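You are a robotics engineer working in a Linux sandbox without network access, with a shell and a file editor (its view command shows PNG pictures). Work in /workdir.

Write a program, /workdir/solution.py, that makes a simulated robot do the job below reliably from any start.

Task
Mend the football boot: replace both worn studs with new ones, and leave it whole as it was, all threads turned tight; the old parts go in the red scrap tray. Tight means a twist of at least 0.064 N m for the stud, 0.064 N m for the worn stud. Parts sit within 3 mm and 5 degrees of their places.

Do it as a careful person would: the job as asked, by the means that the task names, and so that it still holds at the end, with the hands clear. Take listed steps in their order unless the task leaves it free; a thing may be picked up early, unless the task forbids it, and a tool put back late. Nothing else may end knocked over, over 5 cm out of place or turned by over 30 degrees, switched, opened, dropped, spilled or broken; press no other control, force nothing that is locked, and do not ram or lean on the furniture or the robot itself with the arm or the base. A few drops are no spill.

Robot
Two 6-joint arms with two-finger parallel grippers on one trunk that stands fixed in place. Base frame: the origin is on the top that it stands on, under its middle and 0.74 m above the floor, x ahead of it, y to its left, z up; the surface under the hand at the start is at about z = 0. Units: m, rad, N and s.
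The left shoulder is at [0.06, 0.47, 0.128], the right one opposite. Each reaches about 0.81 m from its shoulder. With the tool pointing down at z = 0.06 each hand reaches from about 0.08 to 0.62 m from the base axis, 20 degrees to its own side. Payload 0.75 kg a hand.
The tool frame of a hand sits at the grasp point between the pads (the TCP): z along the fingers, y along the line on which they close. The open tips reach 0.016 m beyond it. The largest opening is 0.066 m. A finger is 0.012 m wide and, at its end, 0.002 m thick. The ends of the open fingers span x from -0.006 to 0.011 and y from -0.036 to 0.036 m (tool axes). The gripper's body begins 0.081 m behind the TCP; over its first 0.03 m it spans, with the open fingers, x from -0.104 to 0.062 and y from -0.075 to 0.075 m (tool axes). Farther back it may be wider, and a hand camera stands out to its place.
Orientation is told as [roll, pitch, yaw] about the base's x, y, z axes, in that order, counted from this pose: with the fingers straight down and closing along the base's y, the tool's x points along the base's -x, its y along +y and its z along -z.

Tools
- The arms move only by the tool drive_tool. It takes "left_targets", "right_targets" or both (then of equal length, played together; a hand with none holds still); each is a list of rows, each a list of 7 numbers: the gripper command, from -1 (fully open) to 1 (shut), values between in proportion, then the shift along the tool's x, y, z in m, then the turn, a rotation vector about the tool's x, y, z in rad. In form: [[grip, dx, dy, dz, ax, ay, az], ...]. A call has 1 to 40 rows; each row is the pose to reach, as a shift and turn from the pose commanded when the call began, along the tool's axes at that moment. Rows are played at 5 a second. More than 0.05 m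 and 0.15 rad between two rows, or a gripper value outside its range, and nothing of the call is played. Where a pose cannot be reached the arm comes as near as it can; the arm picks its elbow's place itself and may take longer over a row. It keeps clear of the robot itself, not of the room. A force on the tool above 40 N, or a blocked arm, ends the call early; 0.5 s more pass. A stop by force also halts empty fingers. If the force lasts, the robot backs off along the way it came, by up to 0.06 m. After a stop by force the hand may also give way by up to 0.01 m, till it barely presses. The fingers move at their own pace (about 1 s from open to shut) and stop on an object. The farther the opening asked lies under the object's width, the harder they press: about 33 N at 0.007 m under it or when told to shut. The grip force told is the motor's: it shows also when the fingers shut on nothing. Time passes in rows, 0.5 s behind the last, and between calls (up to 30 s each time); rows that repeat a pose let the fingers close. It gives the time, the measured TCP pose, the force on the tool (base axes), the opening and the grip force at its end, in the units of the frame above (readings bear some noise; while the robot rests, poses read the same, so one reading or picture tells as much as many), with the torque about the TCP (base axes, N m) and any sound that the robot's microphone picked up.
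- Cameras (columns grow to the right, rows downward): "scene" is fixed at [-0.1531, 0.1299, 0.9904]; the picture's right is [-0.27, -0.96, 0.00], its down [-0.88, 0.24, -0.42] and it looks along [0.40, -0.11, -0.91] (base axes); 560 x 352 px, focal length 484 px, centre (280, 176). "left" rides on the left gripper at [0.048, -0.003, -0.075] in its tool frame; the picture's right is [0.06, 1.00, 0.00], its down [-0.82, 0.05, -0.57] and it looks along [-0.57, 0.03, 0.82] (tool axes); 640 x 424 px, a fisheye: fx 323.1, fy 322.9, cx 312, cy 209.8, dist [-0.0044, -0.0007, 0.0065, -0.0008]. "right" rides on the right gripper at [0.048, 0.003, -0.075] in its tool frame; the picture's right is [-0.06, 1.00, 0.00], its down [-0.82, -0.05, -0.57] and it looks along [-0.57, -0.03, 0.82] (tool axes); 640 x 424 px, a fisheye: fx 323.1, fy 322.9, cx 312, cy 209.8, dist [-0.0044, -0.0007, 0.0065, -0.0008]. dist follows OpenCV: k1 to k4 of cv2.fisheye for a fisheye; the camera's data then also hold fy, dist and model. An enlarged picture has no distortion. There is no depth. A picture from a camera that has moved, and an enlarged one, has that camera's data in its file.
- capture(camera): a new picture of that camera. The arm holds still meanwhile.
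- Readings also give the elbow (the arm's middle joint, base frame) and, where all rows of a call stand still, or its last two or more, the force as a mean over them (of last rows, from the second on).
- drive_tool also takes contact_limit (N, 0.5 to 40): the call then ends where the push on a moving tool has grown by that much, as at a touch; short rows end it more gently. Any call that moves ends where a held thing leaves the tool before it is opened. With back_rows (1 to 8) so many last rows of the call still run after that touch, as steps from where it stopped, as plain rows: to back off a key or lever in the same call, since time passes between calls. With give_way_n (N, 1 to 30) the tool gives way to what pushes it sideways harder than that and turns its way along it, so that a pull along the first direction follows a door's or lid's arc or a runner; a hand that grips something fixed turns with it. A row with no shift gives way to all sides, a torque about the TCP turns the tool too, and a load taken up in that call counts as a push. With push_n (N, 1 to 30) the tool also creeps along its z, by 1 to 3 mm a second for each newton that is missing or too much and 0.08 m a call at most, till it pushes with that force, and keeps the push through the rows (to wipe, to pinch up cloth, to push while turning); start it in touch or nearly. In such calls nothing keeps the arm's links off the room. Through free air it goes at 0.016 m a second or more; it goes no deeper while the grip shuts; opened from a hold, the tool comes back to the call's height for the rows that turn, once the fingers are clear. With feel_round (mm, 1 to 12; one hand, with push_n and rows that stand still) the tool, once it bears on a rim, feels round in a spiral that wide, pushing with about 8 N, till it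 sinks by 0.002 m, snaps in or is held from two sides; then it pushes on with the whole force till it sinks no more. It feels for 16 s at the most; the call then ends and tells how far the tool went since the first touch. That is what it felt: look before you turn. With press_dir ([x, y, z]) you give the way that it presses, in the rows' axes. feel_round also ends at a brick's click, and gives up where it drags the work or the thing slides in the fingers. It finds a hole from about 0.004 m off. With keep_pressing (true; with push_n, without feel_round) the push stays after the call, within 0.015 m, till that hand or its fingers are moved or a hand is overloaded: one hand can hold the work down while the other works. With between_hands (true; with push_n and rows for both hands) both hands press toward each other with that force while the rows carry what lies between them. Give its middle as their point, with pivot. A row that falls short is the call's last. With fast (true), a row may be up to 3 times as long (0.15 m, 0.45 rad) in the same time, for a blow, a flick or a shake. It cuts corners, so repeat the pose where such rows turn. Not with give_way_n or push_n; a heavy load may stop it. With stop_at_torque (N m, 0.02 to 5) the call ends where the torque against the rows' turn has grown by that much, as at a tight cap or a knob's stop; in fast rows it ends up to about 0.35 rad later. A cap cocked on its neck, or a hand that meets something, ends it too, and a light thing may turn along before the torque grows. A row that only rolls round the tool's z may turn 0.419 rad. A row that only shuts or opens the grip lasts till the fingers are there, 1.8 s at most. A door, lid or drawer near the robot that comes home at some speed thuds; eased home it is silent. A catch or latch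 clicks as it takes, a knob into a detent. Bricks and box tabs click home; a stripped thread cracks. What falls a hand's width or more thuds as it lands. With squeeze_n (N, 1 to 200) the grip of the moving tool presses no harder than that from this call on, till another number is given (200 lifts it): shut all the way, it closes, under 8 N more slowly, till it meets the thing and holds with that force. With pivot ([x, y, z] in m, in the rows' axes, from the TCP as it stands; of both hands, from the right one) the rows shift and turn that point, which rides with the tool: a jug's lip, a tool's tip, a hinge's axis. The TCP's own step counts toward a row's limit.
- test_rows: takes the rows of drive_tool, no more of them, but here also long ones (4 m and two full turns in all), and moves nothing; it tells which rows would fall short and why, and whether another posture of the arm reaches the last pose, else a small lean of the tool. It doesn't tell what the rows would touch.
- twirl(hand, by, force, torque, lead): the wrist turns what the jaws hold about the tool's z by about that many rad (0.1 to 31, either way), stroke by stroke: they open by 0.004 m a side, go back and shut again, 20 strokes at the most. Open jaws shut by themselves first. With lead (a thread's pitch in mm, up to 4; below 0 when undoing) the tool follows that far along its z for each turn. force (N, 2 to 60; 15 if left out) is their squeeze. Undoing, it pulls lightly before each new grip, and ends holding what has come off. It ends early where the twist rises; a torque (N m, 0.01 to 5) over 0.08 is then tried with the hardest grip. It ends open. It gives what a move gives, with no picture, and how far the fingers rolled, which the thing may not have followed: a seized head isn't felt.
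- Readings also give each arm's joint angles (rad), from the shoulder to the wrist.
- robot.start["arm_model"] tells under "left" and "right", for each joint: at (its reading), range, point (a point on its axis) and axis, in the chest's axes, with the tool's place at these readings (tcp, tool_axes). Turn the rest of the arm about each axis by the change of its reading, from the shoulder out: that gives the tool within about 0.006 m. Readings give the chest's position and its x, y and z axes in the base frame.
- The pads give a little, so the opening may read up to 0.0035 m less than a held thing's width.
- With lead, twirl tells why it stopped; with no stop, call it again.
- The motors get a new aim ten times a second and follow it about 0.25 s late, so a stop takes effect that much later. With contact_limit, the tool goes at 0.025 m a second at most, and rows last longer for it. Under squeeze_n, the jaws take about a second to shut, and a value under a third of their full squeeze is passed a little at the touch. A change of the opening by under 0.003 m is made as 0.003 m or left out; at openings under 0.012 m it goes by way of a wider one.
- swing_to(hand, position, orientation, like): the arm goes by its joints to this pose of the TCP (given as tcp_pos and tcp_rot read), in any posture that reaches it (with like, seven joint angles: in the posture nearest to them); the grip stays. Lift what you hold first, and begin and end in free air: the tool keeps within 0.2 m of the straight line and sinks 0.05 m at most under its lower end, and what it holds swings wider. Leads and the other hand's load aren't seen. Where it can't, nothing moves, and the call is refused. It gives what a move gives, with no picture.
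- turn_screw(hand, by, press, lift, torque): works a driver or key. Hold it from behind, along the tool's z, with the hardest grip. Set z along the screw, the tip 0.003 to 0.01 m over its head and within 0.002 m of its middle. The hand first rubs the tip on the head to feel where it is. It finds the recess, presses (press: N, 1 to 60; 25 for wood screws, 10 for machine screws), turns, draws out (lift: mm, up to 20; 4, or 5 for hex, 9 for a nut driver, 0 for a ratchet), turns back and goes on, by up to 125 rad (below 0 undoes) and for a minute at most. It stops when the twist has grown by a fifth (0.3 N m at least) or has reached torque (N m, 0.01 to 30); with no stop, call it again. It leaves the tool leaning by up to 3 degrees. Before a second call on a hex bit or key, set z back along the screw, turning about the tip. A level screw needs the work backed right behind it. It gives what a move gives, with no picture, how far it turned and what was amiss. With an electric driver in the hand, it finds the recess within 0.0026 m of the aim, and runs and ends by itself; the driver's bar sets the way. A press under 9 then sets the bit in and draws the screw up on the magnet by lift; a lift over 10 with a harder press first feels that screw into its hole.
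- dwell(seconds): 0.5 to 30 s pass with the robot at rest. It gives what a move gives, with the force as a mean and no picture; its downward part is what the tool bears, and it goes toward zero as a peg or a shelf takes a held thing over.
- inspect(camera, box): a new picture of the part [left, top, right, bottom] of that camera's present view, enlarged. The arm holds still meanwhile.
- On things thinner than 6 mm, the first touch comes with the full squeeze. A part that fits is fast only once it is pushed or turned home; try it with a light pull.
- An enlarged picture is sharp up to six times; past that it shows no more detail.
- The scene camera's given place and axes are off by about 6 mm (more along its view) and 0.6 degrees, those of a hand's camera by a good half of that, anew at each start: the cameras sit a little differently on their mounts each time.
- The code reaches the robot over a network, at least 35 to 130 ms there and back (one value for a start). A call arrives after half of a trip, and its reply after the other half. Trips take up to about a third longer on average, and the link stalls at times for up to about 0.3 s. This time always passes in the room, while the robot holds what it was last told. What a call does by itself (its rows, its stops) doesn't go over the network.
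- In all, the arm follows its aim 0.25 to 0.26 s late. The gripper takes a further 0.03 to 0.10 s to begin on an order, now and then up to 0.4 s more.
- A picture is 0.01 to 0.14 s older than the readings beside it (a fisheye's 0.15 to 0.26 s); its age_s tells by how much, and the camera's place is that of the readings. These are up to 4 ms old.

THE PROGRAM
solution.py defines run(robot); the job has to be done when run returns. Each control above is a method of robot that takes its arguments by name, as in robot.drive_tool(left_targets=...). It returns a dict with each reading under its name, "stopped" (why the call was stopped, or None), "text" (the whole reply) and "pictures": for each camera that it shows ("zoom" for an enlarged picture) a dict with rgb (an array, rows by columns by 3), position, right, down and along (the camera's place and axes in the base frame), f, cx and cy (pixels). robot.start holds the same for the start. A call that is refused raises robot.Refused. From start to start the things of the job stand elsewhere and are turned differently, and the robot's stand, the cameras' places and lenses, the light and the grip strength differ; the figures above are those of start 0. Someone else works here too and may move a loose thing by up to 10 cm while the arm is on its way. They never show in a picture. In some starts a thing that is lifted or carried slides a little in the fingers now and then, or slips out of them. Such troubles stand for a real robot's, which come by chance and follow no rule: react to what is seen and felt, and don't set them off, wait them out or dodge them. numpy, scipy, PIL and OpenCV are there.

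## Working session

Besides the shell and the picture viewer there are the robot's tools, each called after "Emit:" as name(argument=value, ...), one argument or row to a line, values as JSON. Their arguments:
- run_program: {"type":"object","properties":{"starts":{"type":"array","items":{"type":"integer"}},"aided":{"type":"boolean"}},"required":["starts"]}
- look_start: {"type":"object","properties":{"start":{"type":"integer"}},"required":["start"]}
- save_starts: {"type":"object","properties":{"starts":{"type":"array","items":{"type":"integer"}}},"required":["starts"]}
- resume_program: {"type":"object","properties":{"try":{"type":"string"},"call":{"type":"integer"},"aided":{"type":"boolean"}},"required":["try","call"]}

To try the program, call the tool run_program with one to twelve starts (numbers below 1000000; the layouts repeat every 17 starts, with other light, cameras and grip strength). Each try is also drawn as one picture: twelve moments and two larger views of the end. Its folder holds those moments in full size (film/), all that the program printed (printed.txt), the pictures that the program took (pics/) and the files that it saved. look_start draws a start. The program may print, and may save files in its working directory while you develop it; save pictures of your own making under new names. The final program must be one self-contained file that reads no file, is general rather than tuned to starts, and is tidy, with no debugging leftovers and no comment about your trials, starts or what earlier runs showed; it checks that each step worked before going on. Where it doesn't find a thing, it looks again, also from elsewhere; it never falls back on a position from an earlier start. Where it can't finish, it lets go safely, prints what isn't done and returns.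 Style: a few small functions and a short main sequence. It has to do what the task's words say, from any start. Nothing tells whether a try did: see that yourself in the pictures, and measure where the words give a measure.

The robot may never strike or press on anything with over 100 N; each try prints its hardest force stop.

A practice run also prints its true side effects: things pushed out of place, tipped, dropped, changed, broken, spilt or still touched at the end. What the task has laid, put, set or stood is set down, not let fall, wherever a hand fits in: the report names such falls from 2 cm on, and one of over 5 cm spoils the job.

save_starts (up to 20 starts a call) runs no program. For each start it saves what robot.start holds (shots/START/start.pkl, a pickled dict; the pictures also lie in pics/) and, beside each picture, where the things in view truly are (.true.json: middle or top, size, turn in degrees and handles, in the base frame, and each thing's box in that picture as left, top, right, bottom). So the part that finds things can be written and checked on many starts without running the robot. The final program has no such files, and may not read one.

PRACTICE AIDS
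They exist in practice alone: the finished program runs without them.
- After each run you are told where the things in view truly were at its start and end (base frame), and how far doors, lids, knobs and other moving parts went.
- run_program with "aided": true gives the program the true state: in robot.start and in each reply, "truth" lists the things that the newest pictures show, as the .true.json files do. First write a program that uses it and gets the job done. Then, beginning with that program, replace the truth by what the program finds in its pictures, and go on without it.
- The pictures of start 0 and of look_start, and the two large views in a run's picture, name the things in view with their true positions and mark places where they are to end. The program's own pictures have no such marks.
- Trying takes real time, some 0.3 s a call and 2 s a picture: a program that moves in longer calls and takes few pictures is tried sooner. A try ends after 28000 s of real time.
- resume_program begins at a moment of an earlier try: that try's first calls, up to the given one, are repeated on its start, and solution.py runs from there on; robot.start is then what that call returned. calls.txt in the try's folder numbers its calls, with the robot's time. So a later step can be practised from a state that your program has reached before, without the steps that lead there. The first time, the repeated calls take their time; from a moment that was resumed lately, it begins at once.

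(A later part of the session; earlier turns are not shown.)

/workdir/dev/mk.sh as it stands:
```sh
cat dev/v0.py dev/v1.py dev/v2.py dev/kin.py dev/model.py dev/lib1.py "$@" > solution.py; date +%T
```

View /workdir/dev/t.png

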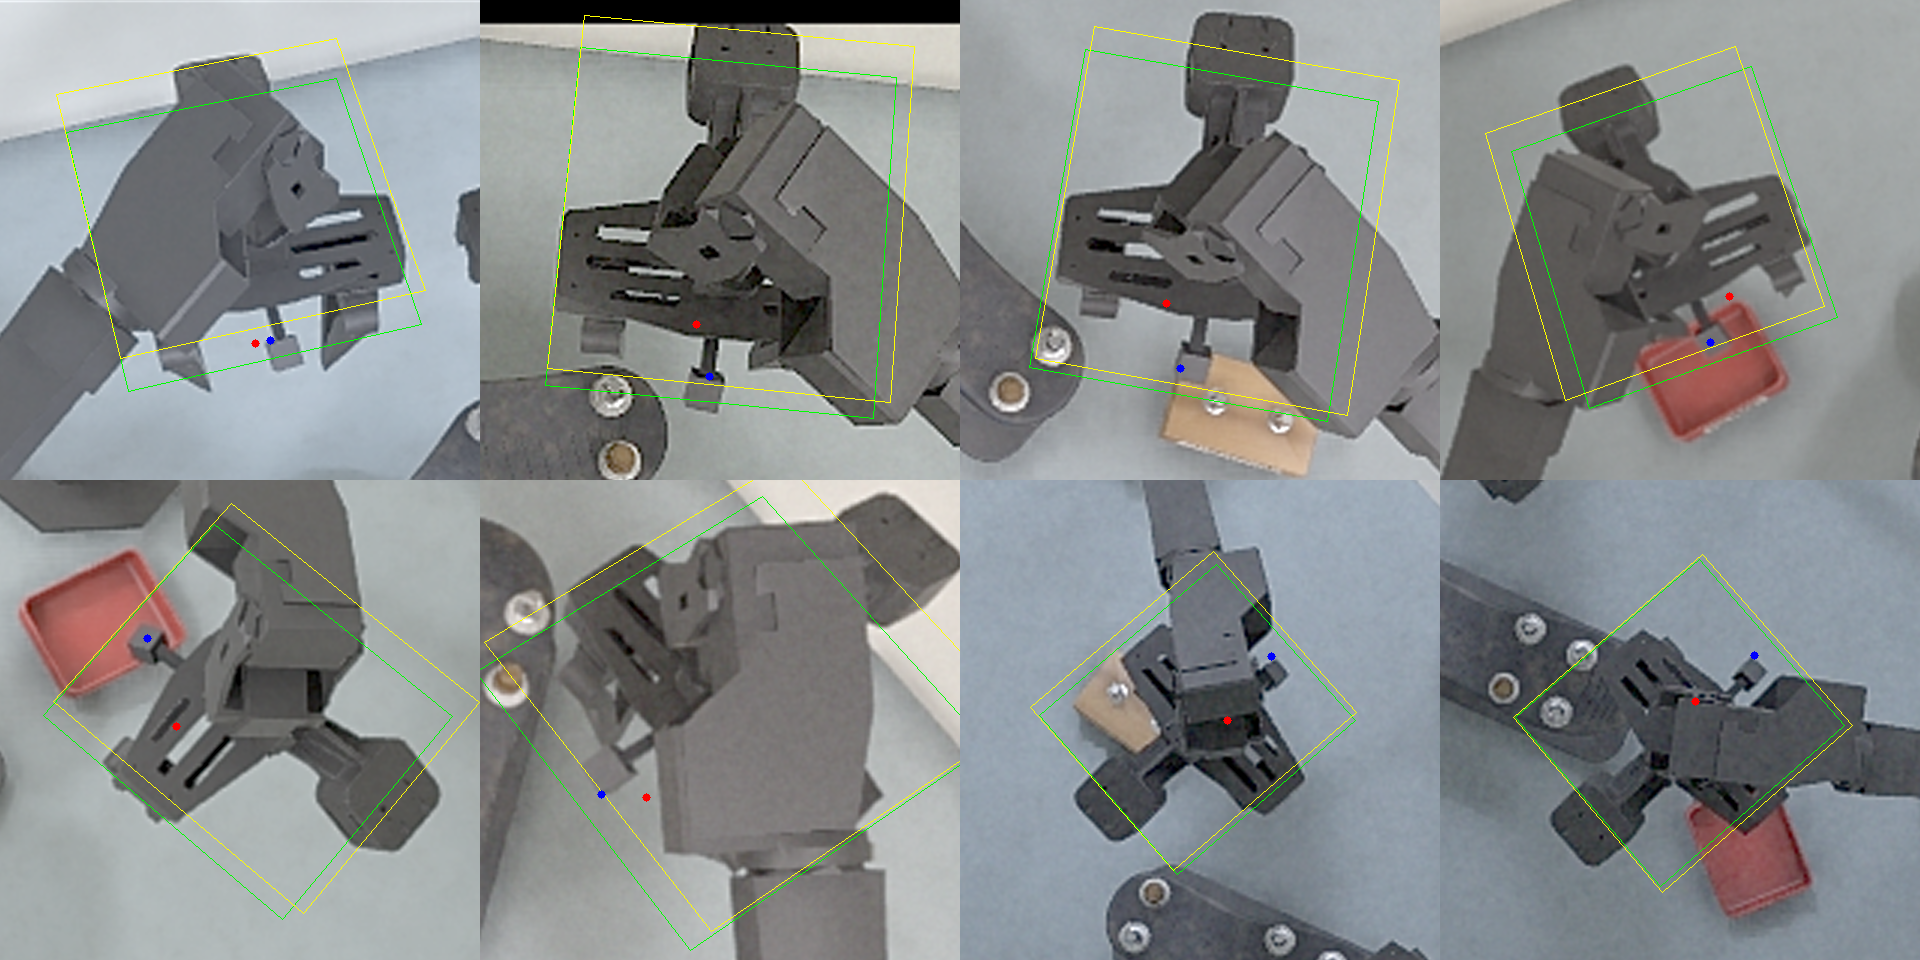

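```bash
cd /workdir; ls; ls src dev; cat src/mk.sh; cat src/a_base.py src/b_see.py
```

```text
dev
pics
runs
shots
solution.py
src
start0
dev:
V.pkl
e1.py
e10.py
e11.py
e2.py
e3.py
e4.py
e5.py
e6.py
e7.py
e8.py
e9.py
kin.py
lay.py
lib0.py
lib1.py
m0.png
m1.png
mk.sh
model.py
mont.py
plan.py
reach.py
t.png
t1.py
t2.png
t2.py
t3.py
t4.py
t5.py
t6.py
tg.py
tile.py
to.py
ts.py
v0.py
v1.py
v2.py
x1.py

src:
a_base.py
b_see.py
c_hand.py
d_job.py
mk.sh
z_dbg.py
cd /workdir; cat src/a_base.py src/b_see.py src/c_hand.py src/d_job.py "$@" > solution.py; python3 -c "import solution"; date +%T
"""Mends a football boot: the worn studs go into the scrap tray, new ones are screwed in tight.

The boot stands sole up. The left hand serves the tray, the right hand serves the block of
new studs, and the hand that is nearer to a socket does the turning there. The arms' readings
are too rough for such small parts, so each hand corrects them by what its own camera sees.
"""
import cv2
import numpy as np
from numpy.linalg import inv, norm
from scipy.optimize import least_squares
from scipy.spatial.transform import Rotation

# The boot's frame lies on the table, with x towards the heel. Each socket sits in a white boss.
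SOCKETS = np.array([[101, 21, 148], [101, -21, 148], [-15, 28, 148],
                    [-15, -28, 148], [-65, 28, 148], [-65, -26, 148]]) * 1e-3
BOSS_RADIUS, BOSS_HEIGHT = 0.013, 0.0056
BOOT_SIZE = np.array([0.27, 0.12, 0.166])
BLOCK_SIZE = np.array([0.11, 0.07, 0.03])
TRAY_SIZE = np.array([0.11, 0.09, 0.025])
TRAY_FLOOR = 0.004

# A stud's frame lies under its flange, with z along its axis and x through a face of its hexagon.
NEW, WORN = 0.018, 0.0145  # how high each kind stands
SHANK = 0.005
PITCH = 0.001
FACE = np.pi / 3

TRANSIT = 0.24  # the height at which a hand clears everything, also with a stud in it
GAPE = 0.024  # the opening that fits round a stud
STROKE = 2 * FACE

X, Y, Z = np.eye(3)


class Trouble(Exception):
    """A step could not be done."""


# ---------------------------------------------------------------- geometry

def turn_between(first, second):
    """The rotation vector, in base axes, that takes one pose's axes to another's."""
    return Rotation.from_matrix(second[:3, :3] @ first[:3, :3].T).as_rotvec()


def pose(place=(0, 0, 0), turn=(0, 0, 0)):
    """The 4 x 4 pose, or stack of poses, with this place and rotation vector."""
    result = np.tile(np.eye(4), np.broadcast(place, turn).shape[:-1] + (1, 1))
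    result[..., :3, :3] = Rotation.from_rotvec(turn).as_matrix()
    result[..., :3, 3] = place
    return result


def moved(frame, shift=(0, 0, 0), turn=(0, 0, 0), pivot=None):
    """The frame turned about a pivot (its own origin if none is given), then shifted."""
    pivot = frame[:3, 3] if pivot is None else pivot
    return pose(pivot + shift, turn) @ pose(-pivot) @ frame


def placed(frame, points):
    """Points of a frame, or of each of a stack of frames, in the frame's parent."""
    return points @ np.swapaxes(frame[..., :3, :3], -1, -2) + frame[..., None, :3, 3]


def origin(frame):
    return frame[:3, 3]


def unit(vectors):
    return vectors / (norm(vectors, axis=-1, keepdims=True) + 1e-12)


def heading(frame):
    return np.arctan2(-frame[0, 1], frame[1, 1])


def wrap(angle, period=2 * np.pi):
    return (angle + period / 2) % period - period / 2


def grasp(tilt=0):
    """The tool's pose in the frame of a stud that it holds, with the camera on the -x side and
    the wrist tilted that way. The fingertips stay clear of the flange."""
    lean = np.sin(tilt)
    return pose((0.009 + 0.003 * lean) * Z, (np.pi - tilt) * Y) @ pose([-0.006 * lean, 0, -0.0115])


def grid(*axes):
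    """All combinations of these coordinates, one to a row."""
    return np.stack(np.meshgrid(*axes, indexing="ij"), -1).reshape(-1, len(axes))


def circle(radius, height, count):
    """Points on a level circle about the z axis, and their outward directions."""
    angles = np.arange(count) * 2 * np.pi / count
    outward = np.stack([np.cos(angles), np.sin(angles), 0 * angles], 1)
    return radius * outward + height * Z, outward


# ---------------------------------------------------------------- pictures

class View:
    """A picture with the pose and lens of its camera."""

    def __init__(self, picture):
        self.rgb = np.asarray(picture["rgb"], np.float32)
        axes = np.transpose([picture["right"], picture["down"], picture["along"]])
        self.pose = pose(picture["position"], Rotation.from_matrix(axes).as_rotvec())
        self.focal = np.array([picture["f"], picture.get("fy", picture["f"])])
        self.centre = np.array([picture["cx"], picture["cy"]]) - 0.5
        self.dist = picture["dist"] if picture.get("model") == "fisheye" else None

    def project(self, points):
        local = (points - origin(self.pose)) @ self.pose[:3, :3]
        if self.dist is None:
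            scale = 1 / np.maximum(local[..., 2], 1e-6)
        else:
            radius = np.hypot(local[..., 0], local[..., 1]) + 1e-12
            angle = np.arctan2(radius, local[..., 2])
            scale = angle * np.polyval([*self.dist[::-1], 1], angle ** 2) / radius
        return local[..., :2] * scale[..., None] * self.focal + self.centre

    def edges(self, frame, points, tangents):
        """Where edges of a frame lie in the picture, and their normals there."""
        pixels = self.project(placed(frame, points))
        along = self.project(placed(frame, points + 1e-4 * tangents)) - pixels
        return pixels, unit(along)[..., ::-1] * [-1, 1]


def blurred(image, sigma):
    return cv2.GaussianBlur(image, (0, 0), sigma)


def sample(image, pixels, border=cv2.BORDER_CONSTANT):
    rows = pixels.reshape(-1, pixels.shape[-2], 2).astype(np.float32)
    parts = [cv2.remap(image, rows[i:i + 30000], None, cv2.INTER_LINEAR, borderMode=border)
             for i in range(0, len(rows), 30000)]
    return np.concatenate(parts).reshape(pixels.shape[:-1] + image.shape[2:])


def hues(colours):
    """How much red exceeds green, and green exceeds blue, whatever the brightness."""
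    red, green, blue = np.moveaxis(colours / (colours.sum(-1, keepdims=True) + 30), -1, 0)
    return red - green, green - blue


def is_brown(colours):
    orange, yellow = hues(colours)
    return (orange + yellow > 0.12) & (yellow > 0.4 * orange) & (orange > 0.3 * yellow)


# ---------------------------------------------------------------- finding things roughly

CELL = 0.002
TABLE = grid(np.arange(-50, 330), np.arange(-280, 280), [0]).reshape(380, 560, 3) * CELL


def overhead(view, height):
    """The picture redrawn from straight above, true to scale for things at this height."""
    return sample(view.rgb, view.project(TABLE + height * Z))


def ring_mean(image, inner, outer):
    steps = np.arange(-round(outer / CELL), round(outer / CELL) + 1) * CELL
    radius = np.hypot(steps, steps[:, None])
    kernel = np.float32((radius >= inner) & (radius <= outer))
    return cv2.filter2D(np.float32(image), -1, kernel / kernel.sum())


def find_boot(view):
    """The boot's frame, from the pattern of white bosses on its dark sole; None if not seen."""
    light = np.log(overhead(view, SOCKETS[0, 2]).max(2) + 15)
    spots = ring_mean(light, 0, 0.011) - np.log(ring_mean(np.exp(3 * light), 0.016, 0.02)) / 3
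    spots = np.pad(np.clip(spots, -0.3, 0.7), 60)
    best, boot = 1.5, None
    for yaw in np.radians(np.arange(0, 360, 1.5)):
        cells = np.round(placed(pose(turn=yaw * Z), SOCKETS)[:, :2] / CELL).astype(int) + 60
        score = sum(spots[i:i + light.shape[0], j:j + light.shape[1]] for i, j in cells)
        if score.max() > best:
            best, boot = score.max(), pose(TABLE.reshape(-1, 3)[score.argmax()], yaw * Z)
    return boot


def find_worn(view, boot):
    """The sockets whose studs are brown, not bright metal."""
    patch = circle(0.003, 0.008, 8)[0]
    colours = sample(view.rgb, view.project(placed(boot @ pose(SOCKETS), patch))).mean(1)
    brownness = sum(hues(colours))
    return [int(index) for index in np.flatnonzero(brownness > np.median(brownness) + 0.08)]


def find_box(mask, size):
    """The frame of the patch in a mask from above that is most like a box of this size."""
    mask = cv2.morphologyEx(np.uint8(mask), cv2.MORPH_OPEN, np.ones((3, 3)))
    best, box = 0.05, None
    for outline in cv2.findContours(mask, cv2.RETR_EXTERNAL, cv2.CHAIN_APPROX_SIMPLE)[0]:
        points = TABLE[outline[:, 0, 1], outline[:, 0, 0], :2]
        middle, sides, angle = cv2.minAreaRect(np.float32(points))
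        misfit = np.abs(np.sort(sides)[::-1] - size[:2]).sum()
        if misfit < best:
            yaw = np.radians(angle + 90 * (sides[1] > sides[0]))
            best, box = misfit, pose([*middle, 0], yaw * Z)
    return box


def find_tray(view):
    orange, yellow = hues(overhead(view, 0.7 * TRAY_SIZE[2]))
    return find_box((orange > 0.18) & (yellow < 0.25 * orange), TRAY_SIZE)


def find_block(view):
    return find_box(is_brown(overhead(view, BLOCK_SIZE[2])), BLOCK_SIZE)


def find_spares(view):
    """The frames of the new studs that stand on the block; None if none is seen."""
    block = find_block(view)
    if block is None:
        return None
    image = overhead(view, BLOCK_SIZE[2] + 0.006)
    metal = ring_mean(~is_brown(image) & (image.max(2) > 40), 0, 0.009)
    spares = []
    for hole in placed(block, np.array([-0.025 * X, 0.025 * X])):
        near = metal * (norm(TABLE - hole, axis=2) < 0.013)
        if near.max() > 0.3:
            middle = TABLE[near > 0.85 * near.max()].mean(0)
            spares.append(pose(middle + BLOCK_SIZE[2] * Z, heading(block) * Z))
    return spares or None


# ---------------------------------------------------------------- measuring things closely

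def refine(view, frame, outline, strength, spans, firmness):
    """Snaps a frame's outline to the picture's edges, looking as far as each span (pixels) in
    turn. Gives the frame, the outline's points, and which of them lie on an edge."""
    expected = frame
    for span in spans:
        points, tangents = outline(frame)
        pixels, normals = view.edges(frame, points, tangents)
        steps = np.arange(-span, span + 0.1, 0.25)
        profile = strength(pixels[:, None] + steps[:, None] * normals[:, None], normals[:, None])
        peak, height = steps[profile.argmax(1), None], profile.max(1, keepdims=True)
        crest = np.maximum(profile - 0.7 * height, 0) * (np.abs(steps - peak) < 1.5) + 1e-9
        targets = pixels + normals * (crest @ steps / crest.sum(1))[:, None]
        weights = ((np.abs(peak) < span) * (height > 2) * np.sqrt(np.minimum(height / 8, 1)))[:, 0]

        def misfit(change):
            trial = moved(frame, change[:3] * 1e-3, change[3:] * 1e-2, origin(view.pose))
            gaps = ((view.project(placed(trial, points)) - targets) * normals).sum(1) * weights
            soft = span / 5 * np.sign(gaps) * np.sqrt(np.log1p((5 * gaps / span) ** 2))
            return np.r_[soft, 0.01 * change[:3], firmness * turn_between(expected, trial)]

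        result = least_squares(misfit, np.zeros(6), method="lm")
        frame = moved(frame, result.x[:3] * 1e-3, result.x[3:] * 1e-2, origin(view.pose))
    return frame, points, (weights > 0) & (np.abs(result.fun[:-6]) < 0.2 * span)


def seek_boot(view, boot):
    """The frame near a rough one at which the white bosses best fit the picture."""
    white = blurred(view.rgb.min(2), 2)
    rings = np.array([circle(0.011, -0.003, 12)[0], circle(0.017, -0.006, 12)[0]])
    points = (SOCKETS[:, None, None] + rings).reshape(-1, 3)
    spread = np.array([0.012, 0.012, 0.008, 0.05, 0.05, 0.05])
    random, middle, cloud = np.random.default_rng(0), np.zeros(6), np.diag(spread ** 2)
    for _ in range(8):
        tries = random.multivariate_normal(middle, cloud, 2000)
        frames = moved(boot, tries[:, :3], tries[:, 3:], origin(view.pose))
        shades = sample(white, view.project(placed(frames, points)), cv2.BORDER_REPLICATE)
        inner, outer = shades.reshape(-1, len(SOCKETS), 2, 12).mean(3).T
        score = norm(np.maximum(inner - outer, 0), axis=0) - 0.5 * ((tries / spread) ** 2).sum(1)
        best = tries[score.argsort()[-40:]]
        middle, cloud = best.mean(0), 1.3 * np.cov(best.T)
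    return moved(boot, middle[:3], middle[3:], origin(view.pose))


def fit_boot(view, boot, firmness):
    """The boot's frame from the rims of its bosses, and how many bosses bear it out."""
    white = blurred(view.rgb.min(2), 0.6)
    rim, outward = circle(BOSS_RADIUS, -BOSS_HEIGHT, 72)
    points, outward = (SOCKETS[:, None] + rim).reshape(-1, 3), np.tile(outward, (len(SOCKETS), 1))

    def outline(frame):
        sight = unit(origin(inv(frame) @ view.pose) - points)
        seen = (sight * (outward + 0.45 * Z)).sum(1) > 0.09
        return points[seen], np.cross(Z, outward[seen])

    def strength(pixels, normals):
        deep, inner, outer, far = (sample(white, pixels + k * normals) for k in (-3, -0.5, 0.5, 3))
        return np.maximum(inner - outer, 0) * (far < 0.6 * deep) * (far > 0) * (deep - far > 25)

    boot, points, matched = refine(view, boot, outline, strength, (9, 6, 4, 3, 2.5), firmness)
    counts = (norm(points[matched, None] - SOCKETS, axis=2) < 0.02).sum(0)
    return boot, int((counts >= 12).sum())


def stud_outline(eye, top):
    """Points and tangents of the edges of a stud that show from an eye in the stud's frame."""
    toward = unit(eye * [1, 1, 0])
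    disc, outward = circle(0.0036, top, 36)
    parts = [(disc, np.cross(Z, outward))]
    for height, facing in ((0.0018, 0), (0, 0.5)):
        rim, outward = circle(0.0092, height, 80)
        seen = outward @ toward > facing
        parts.append((rim[seen], np.cross(Z, outward[seen])))
    spread = np.linspace(-0.4, 0.4, 6)[:, None]
    faces, corners = circle(1, 0, 12)[0].reshape(6, 2, 3).swapaxes(0, 1)
    for face, corner in zip(faces, corners):
        along = np.tile(np.cross(Z, face), (6, 1))
        for height in (0.003, 0.0115):
            if face @ toward > 0.35 or 0 < top - height < 0.005:
                parts.append((0.0065 * face + 0.0075 * spread * along + height * Z, along))
        if corner @ toward > 0.3:
            parts.append((0.0075 * corner + (0.00725 + 0.0085 * spread) * Z, np.tile(Z, (6, 1))))
    return [np.concatenate(part) for part in zip(*parts)]


def contrast(view, sigma):
    """A function that tells how sharply the colour changes across given normals at given pixels."""
    down, right = np.gradient(blurred(view.rgb, sigma) * sigma, axis=(0, 1))
    return lambda pixels, normals: norm(sample(right, pixels) * normals[..., :1]
                                        + sample(down, pixels) * normals[..., 1:], axis=-1)


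def stud_guesses(view, stud, top, reach, leans):
    """Frames within reach of a rough one, and with these leans, whose flat top shows a rim."""
    tip = stud @ pose(top * Z)
    disc, outward = circle(0.0036, 0, 24)
    across = np.arange(-reach, reach, 0.00016)
    axes = np.array([*view.pose[:3, :2].T, unit(origin(tip) - origin(view.pose))])
    shifts = grid(across, across, np.linspace(-2, 2, 5) * reach) @ axes
    normals = view.edges(tip, disc, np.cross(Z, outward))[1]
    pixels = view.project(placed(tip, disc) + shifts[:, None])
    score = np.sqrt(contrast(view, 2.5)(pixels, normals)).mean(1).reshape(len(across), -1, 5)
    peaks = (score * (score == cv2.dilate(score, np.ones((7, 7))))).ravel().argsort()[-8:]
    return np.concatenate([moved(tip, shifts[peak]) @ pose(turn=leans) @ pose(-top * Z)
                           for peak in peaks])


def fit_stud(view, guesses, top, hand=None):
    """A stud's frame, starting from the best of some guesses; None if it doesn't show clearly.
    If a hand holds it, only the slot between the fingers is looked at."""
    def outline(frame):
        points, tangents = stud_outline(origin(inv(frame) @ view.pose), top)
        if hand is None:
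            return points, tangents
        clear = np.abs(placed(inv(hand.pose) @ frame, points)[:, 1]) < 0.0055
        return points[clear], tangents[clear]

    strength, best = contrast(view, 2.5), -1
    for spin in np.arange(-6, 6) * FACE / 12:
        frames = guesses @ pose(turn=spin * Z)
        score = np.sqrt(strength(*view.edges(frames, *outline(frames[len(frames) // 2])))).mean(1)
        if score.max() > best:
            best, stud = score.max(), frames[score.argmax()]
    stud, _, matched = refine(view, stud, outline, contrast(view, 1.3), (7, 4, 3, 3), 2)
    return stud if matched.mean() > 0.55 else None


def fingertip(view, side):
    """The pixels of the two inner corners of a dark fingertip in an enlarged picture of it."""
    shade = np.uint8(blurred(view.rgb.max(2), 1))
    dark = cv2.threshold(shade, 0, 1, cv2.THRESH_BINARY_INV + cv2.THRESH_OTSU)[1]
    outlines = cv2.findContours(dark, cv2.RETR_EXTERNAL, cv2.CHAIN_APPROX_NONE)[0]
    edge = max(outlines, key=cv2.contourArea)[:, 0].astype(float)
    near = edge[np.argmax(edge @ [0.6 * side, -0.8])]
    offset = (edge - near) * [side, 1]
    flank = offset[(offset[:, 1] >= 0) & (offset[:, 1] < 300) & (offset[:, 0] > -130)]
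    end = flank[flank[:, 1].argmax()]
    return near, near + flank[np.argmax(flank @ [end[1], -end[0]])] * [side, 1]
```

```bash
cd /workdir; cat src/c_hand.py
```

```text
# ---------------------------------------------------------------- a hand

class Hand:
    """One arm with its gripper and camera. Poses are its readings, levelled by what it has seen."""

    def __init__(self, robot, side):
        self.robot, self.side = robot, side
        model = robot.start["arm_model"][side]
        shoulder, elbow, wrist = np.array(model["point"])[[1, 3, 5]]
        self.shoulder = shoulder + robot.start["chest position"]
        self.link = (norm(elbow - shoulder) + norm(wrist - elbow)) / 2
        self.length = norm(model["tcp"] - wrist)
        self.grip, self.slant, self.rise, self.mount = -1, np.zeros(3), 0, np.zeros(3)
        self.take(robot.start)
        self.camera = View(robot.start["pictures"][side])
        self.camera.pose = inv(self.read) @ self.camera.pose

    def take(self, reply):
        turn = Rotation.from_euler("xyz", reply[self.side + "_tcp_rot"]).as_rotvec()
        self.read = pose(reply[self.side + "_tcp_pos"], turn) @ pose(turn=np.pi * Y)
        self.opening = reply[self.side + "_opening"]
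        self.twist = np.dot(reply[self.side + "_ft_torque"], self.read[:3, 2])
        return reply["stopped"] or "out of reach" in reply["text"]

    @property
    def pose(self):
        return moved(self.read, self.rise * Z, self.slant)

    @property
    def holding(self):
        return self.grip == 1 and self.opening > 0.006

    def level(self, frame, height):
        """Corrects the readings by a seen frame that truly stands upright at this height."""
        slant = np.cross(frame[:3, 2], Z)
        frame = moved(frame, turn=slant, pivot=origin(self.pose))
        self.slant = self.slant + slant
        self.rise += height - frame[2, 3]
        return pose([*frame[:2, 3], height], heading(frame) * Z)

    def view(self, point=None, width=0.036):
        """A picture of the hand's camera; enlarged to this width about a point, if one is given."""
        self.take(self.robot.dwell(seconds=0.5))
        if point is None:
            view = View(self.robot.capture(camera=self.side)["pictures"][self.side])
        else:
            point = origin(inv(self.pose) @ pose(point)) + self.mount
            half = self.camera.focal[0] * width / 2 / norm(point - origin(self.camera.pose))
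            size = np.array(self.camera.rgb.shape[1::-1])
            middle = np.clip(self.camera.project(point), half, size - half)
            box = [int(edge) for edge in (*(middle - half), *(middle + half))]
            view = View(self.robot.inspect(camera=self.side, box=box)["pictures"]["zoom"])
        view.pose = self.pose @ pose(-self.mount) @ inv(self.read) @ view.pose
        return view

    def calibrate(self):
        """Finds how the camera sits on its mount from the fingertips; tells whether they fit."""
        sightings = []
        for side in (1, -1):
            across = -side * self.opening / 2
            corners = placed(self.pose, np.array([[0.0082, across, 0.0154], [-0.0019, across, 0.0156]]))
            view = self.view(corners[0])
            sightings.append((view, corners, fingertip(view, side)))
        axes = self.pose[:3, :3]
        result = least_squares(lambda shift: np.ravel(
            [view.project(corners + axes @ shift * 1e-3) - seen for view, corners, seen in sightings]),
            np.zeros(3))
        if np.abs(result.fun).max() < 8:
            self.mount = self.mount + result.x * 1e-3
            return True
        return False

    def bearing(self, frame):
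        """The direction from the shoulder to a frame."""
        return np.arctan2(*(origin(frame) - self.shoulder)[1::-1])

    def swivel(self, goal):
        """How far the wrist is rolled from the middle of its range at a pose."""
        return wrap(heading(goal) - self.bearing(goal))

    def slack(self, goal):
        """The least margin at a pose: of the arm's length, of the wrist's bend, and of the elbow,
        which must not swing out past the shoulder towards a wall."""
        read = moved(goal, -self.rise * Z, -self.slant)
        wrist = origin(read) - self.length * read[:3, 2] - self.shoulder
        upward = unit(Z - unit(wrist) * unit(wrist)[2])
        elbow = wrist / 2 + upward * np.sqrt(max(self.link ** 2 - wrist @ wrist / 4, 0))
        bend = np.arccos(unit(wrist - elbow) @ read[:3, 2])
        return min(1.97 * self.link - norm(wrist), 0.15 * (0.87 - abs(bend - 1.25)),
                   0.015 - elbow[1] * np.sign(self.shoulder[1]))

    def reachable(self, goal):
        """The pose, leaning towards the shoulder or away from it as far as the arm needs."""
        axis = unit(np.cross(origin(goal) - self.shoulder, Z))
        for angle in sorted(np.arange(-60, 61) * 0.02, key=abs):
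            if self.slack(moved(goal, turn=angle * axis)) > 0:
                return moved(goal, turn=angle * axis)
        raise Trouble(f"the {self.side} hand can't reach that far")

    def drive(self, rows, **options):
        """Plays rows of shifts and turns in the tool's axes; tells why it was stopped, if it was."""
        rows = [[float(value) for value in (self.grip, *row)] for row in rows]
        return self.take(self.robot.drive_tool(**{self.side + "_targets": rows}, **options))

    def path(self, goal, step):
        """Poses on the straight way to a goal, rolling the way that the wrist's range allows."""
        start, shift = self.pose, origin(goal) - origin(self.pose)
        swing = unit(np.cross(start[:3, 2], goal[:3, 2])) * np.arccos(min(start[:3, 2] @ goal[:3, 2], 1))
        roll = turn_between(moved(start, turn=swing), goal) @ goal[:3, 2]
        allowed = self.swivel(start) + self.bearing(start) - self.swivel(goal) - self.bearing(goal)
        roll = allowed + wrap(roll - allowed)
        count = int(max(norm(shift) / step, np.hypot(roll, norm(swing)) / 0.125)) + 1
        shares = np.arange(1, count + 1)[:, None] / count
        return moved(start, shares * shift, shares * swing) @ pose(turn=shares * roll * Z)

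    def move(self, goal, step=0.035, **options):
        """Moves to a pose by steps no longer than this; tells whether it was stopped."""
        path = self.path(self.reachable(goal), step)
        halfway = path[len(path) // 2]
        if len(path) > 22 or (len(path) > 3 and self.slack(halfway) < -0.004):
            return self.move(halfway, step, **options) or self.move(goal, step, **options)
        rows = [[*(origin(row) - origin(self.pose)) @ self.read[:3, :3],
                 *turn_between(self.pose, row) @ self.pose[:3, :3]] for row in path]
        return self.drive(rows + rows[-1:], **options)

    def go(self, goal):
        """Goes to a pose over the top of everything."""
        path = [goal]
        if norm((origin(goal) - origin(self.pose))[:2]) > 0.03:
            path = [moved(end, (TRANSIT - end[2, 3]) * Z) for end in (self.pose, goal)
                    if end[2, 3] < TRANSIT - 0.01] + path
        for waypoint in path:
            if self.move(waypoint):
                raise Trouble(f"the {self.side} hand was stopped on its way")

    def settle(self, goal, tolerance=0.0006, tries=12):
        """Creeps up on a pose, since the joints stick and slip."""
        goal = self.reachable(goal)
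        for _ in range(tries):
            turn = turn_between(self.pose, goal)
            if norm(origin(goal) - origin(self.pose)) < tolerance and norm(turn) < 0.015:
                return
            if self.move(moved(goal, turn=-min(0.3, 0.02 / norm(turn)) * turn), step=0.008):
                raise Trouble(f"the {self.side} hand met something")

    def park(self):
        place = self.shoulder * Y + [0.3, 0, 0.29]
        if norm(place - origin(self.pose)) > 0.03:
            self.go(pose(place, np.pi * Y))

    def roll(self, angle, rate=0.4, **options):
        """Rolls about the tool's z; tells why it was stopped, if it was."""
        count = int(abs(angle) / rate) + 1
        return self.drive([[0, 0, 0, 0, 0, angle * min(k / count, 1)] for k in range(1, count + 2)],
                          **options)

    def open(self, width=GAPE):
        self.grip = max(1 - width / 0.033, -1)
        self.drive(np.zeros((2, 6)))

    def shut(self, force):
        self.grip = 1
        self.drive(np.zeros((2, 6)), squeeze_n=force)
        if not self.holding:
            raise Trouble(f"the {self.side} hand shut on nothing")
```

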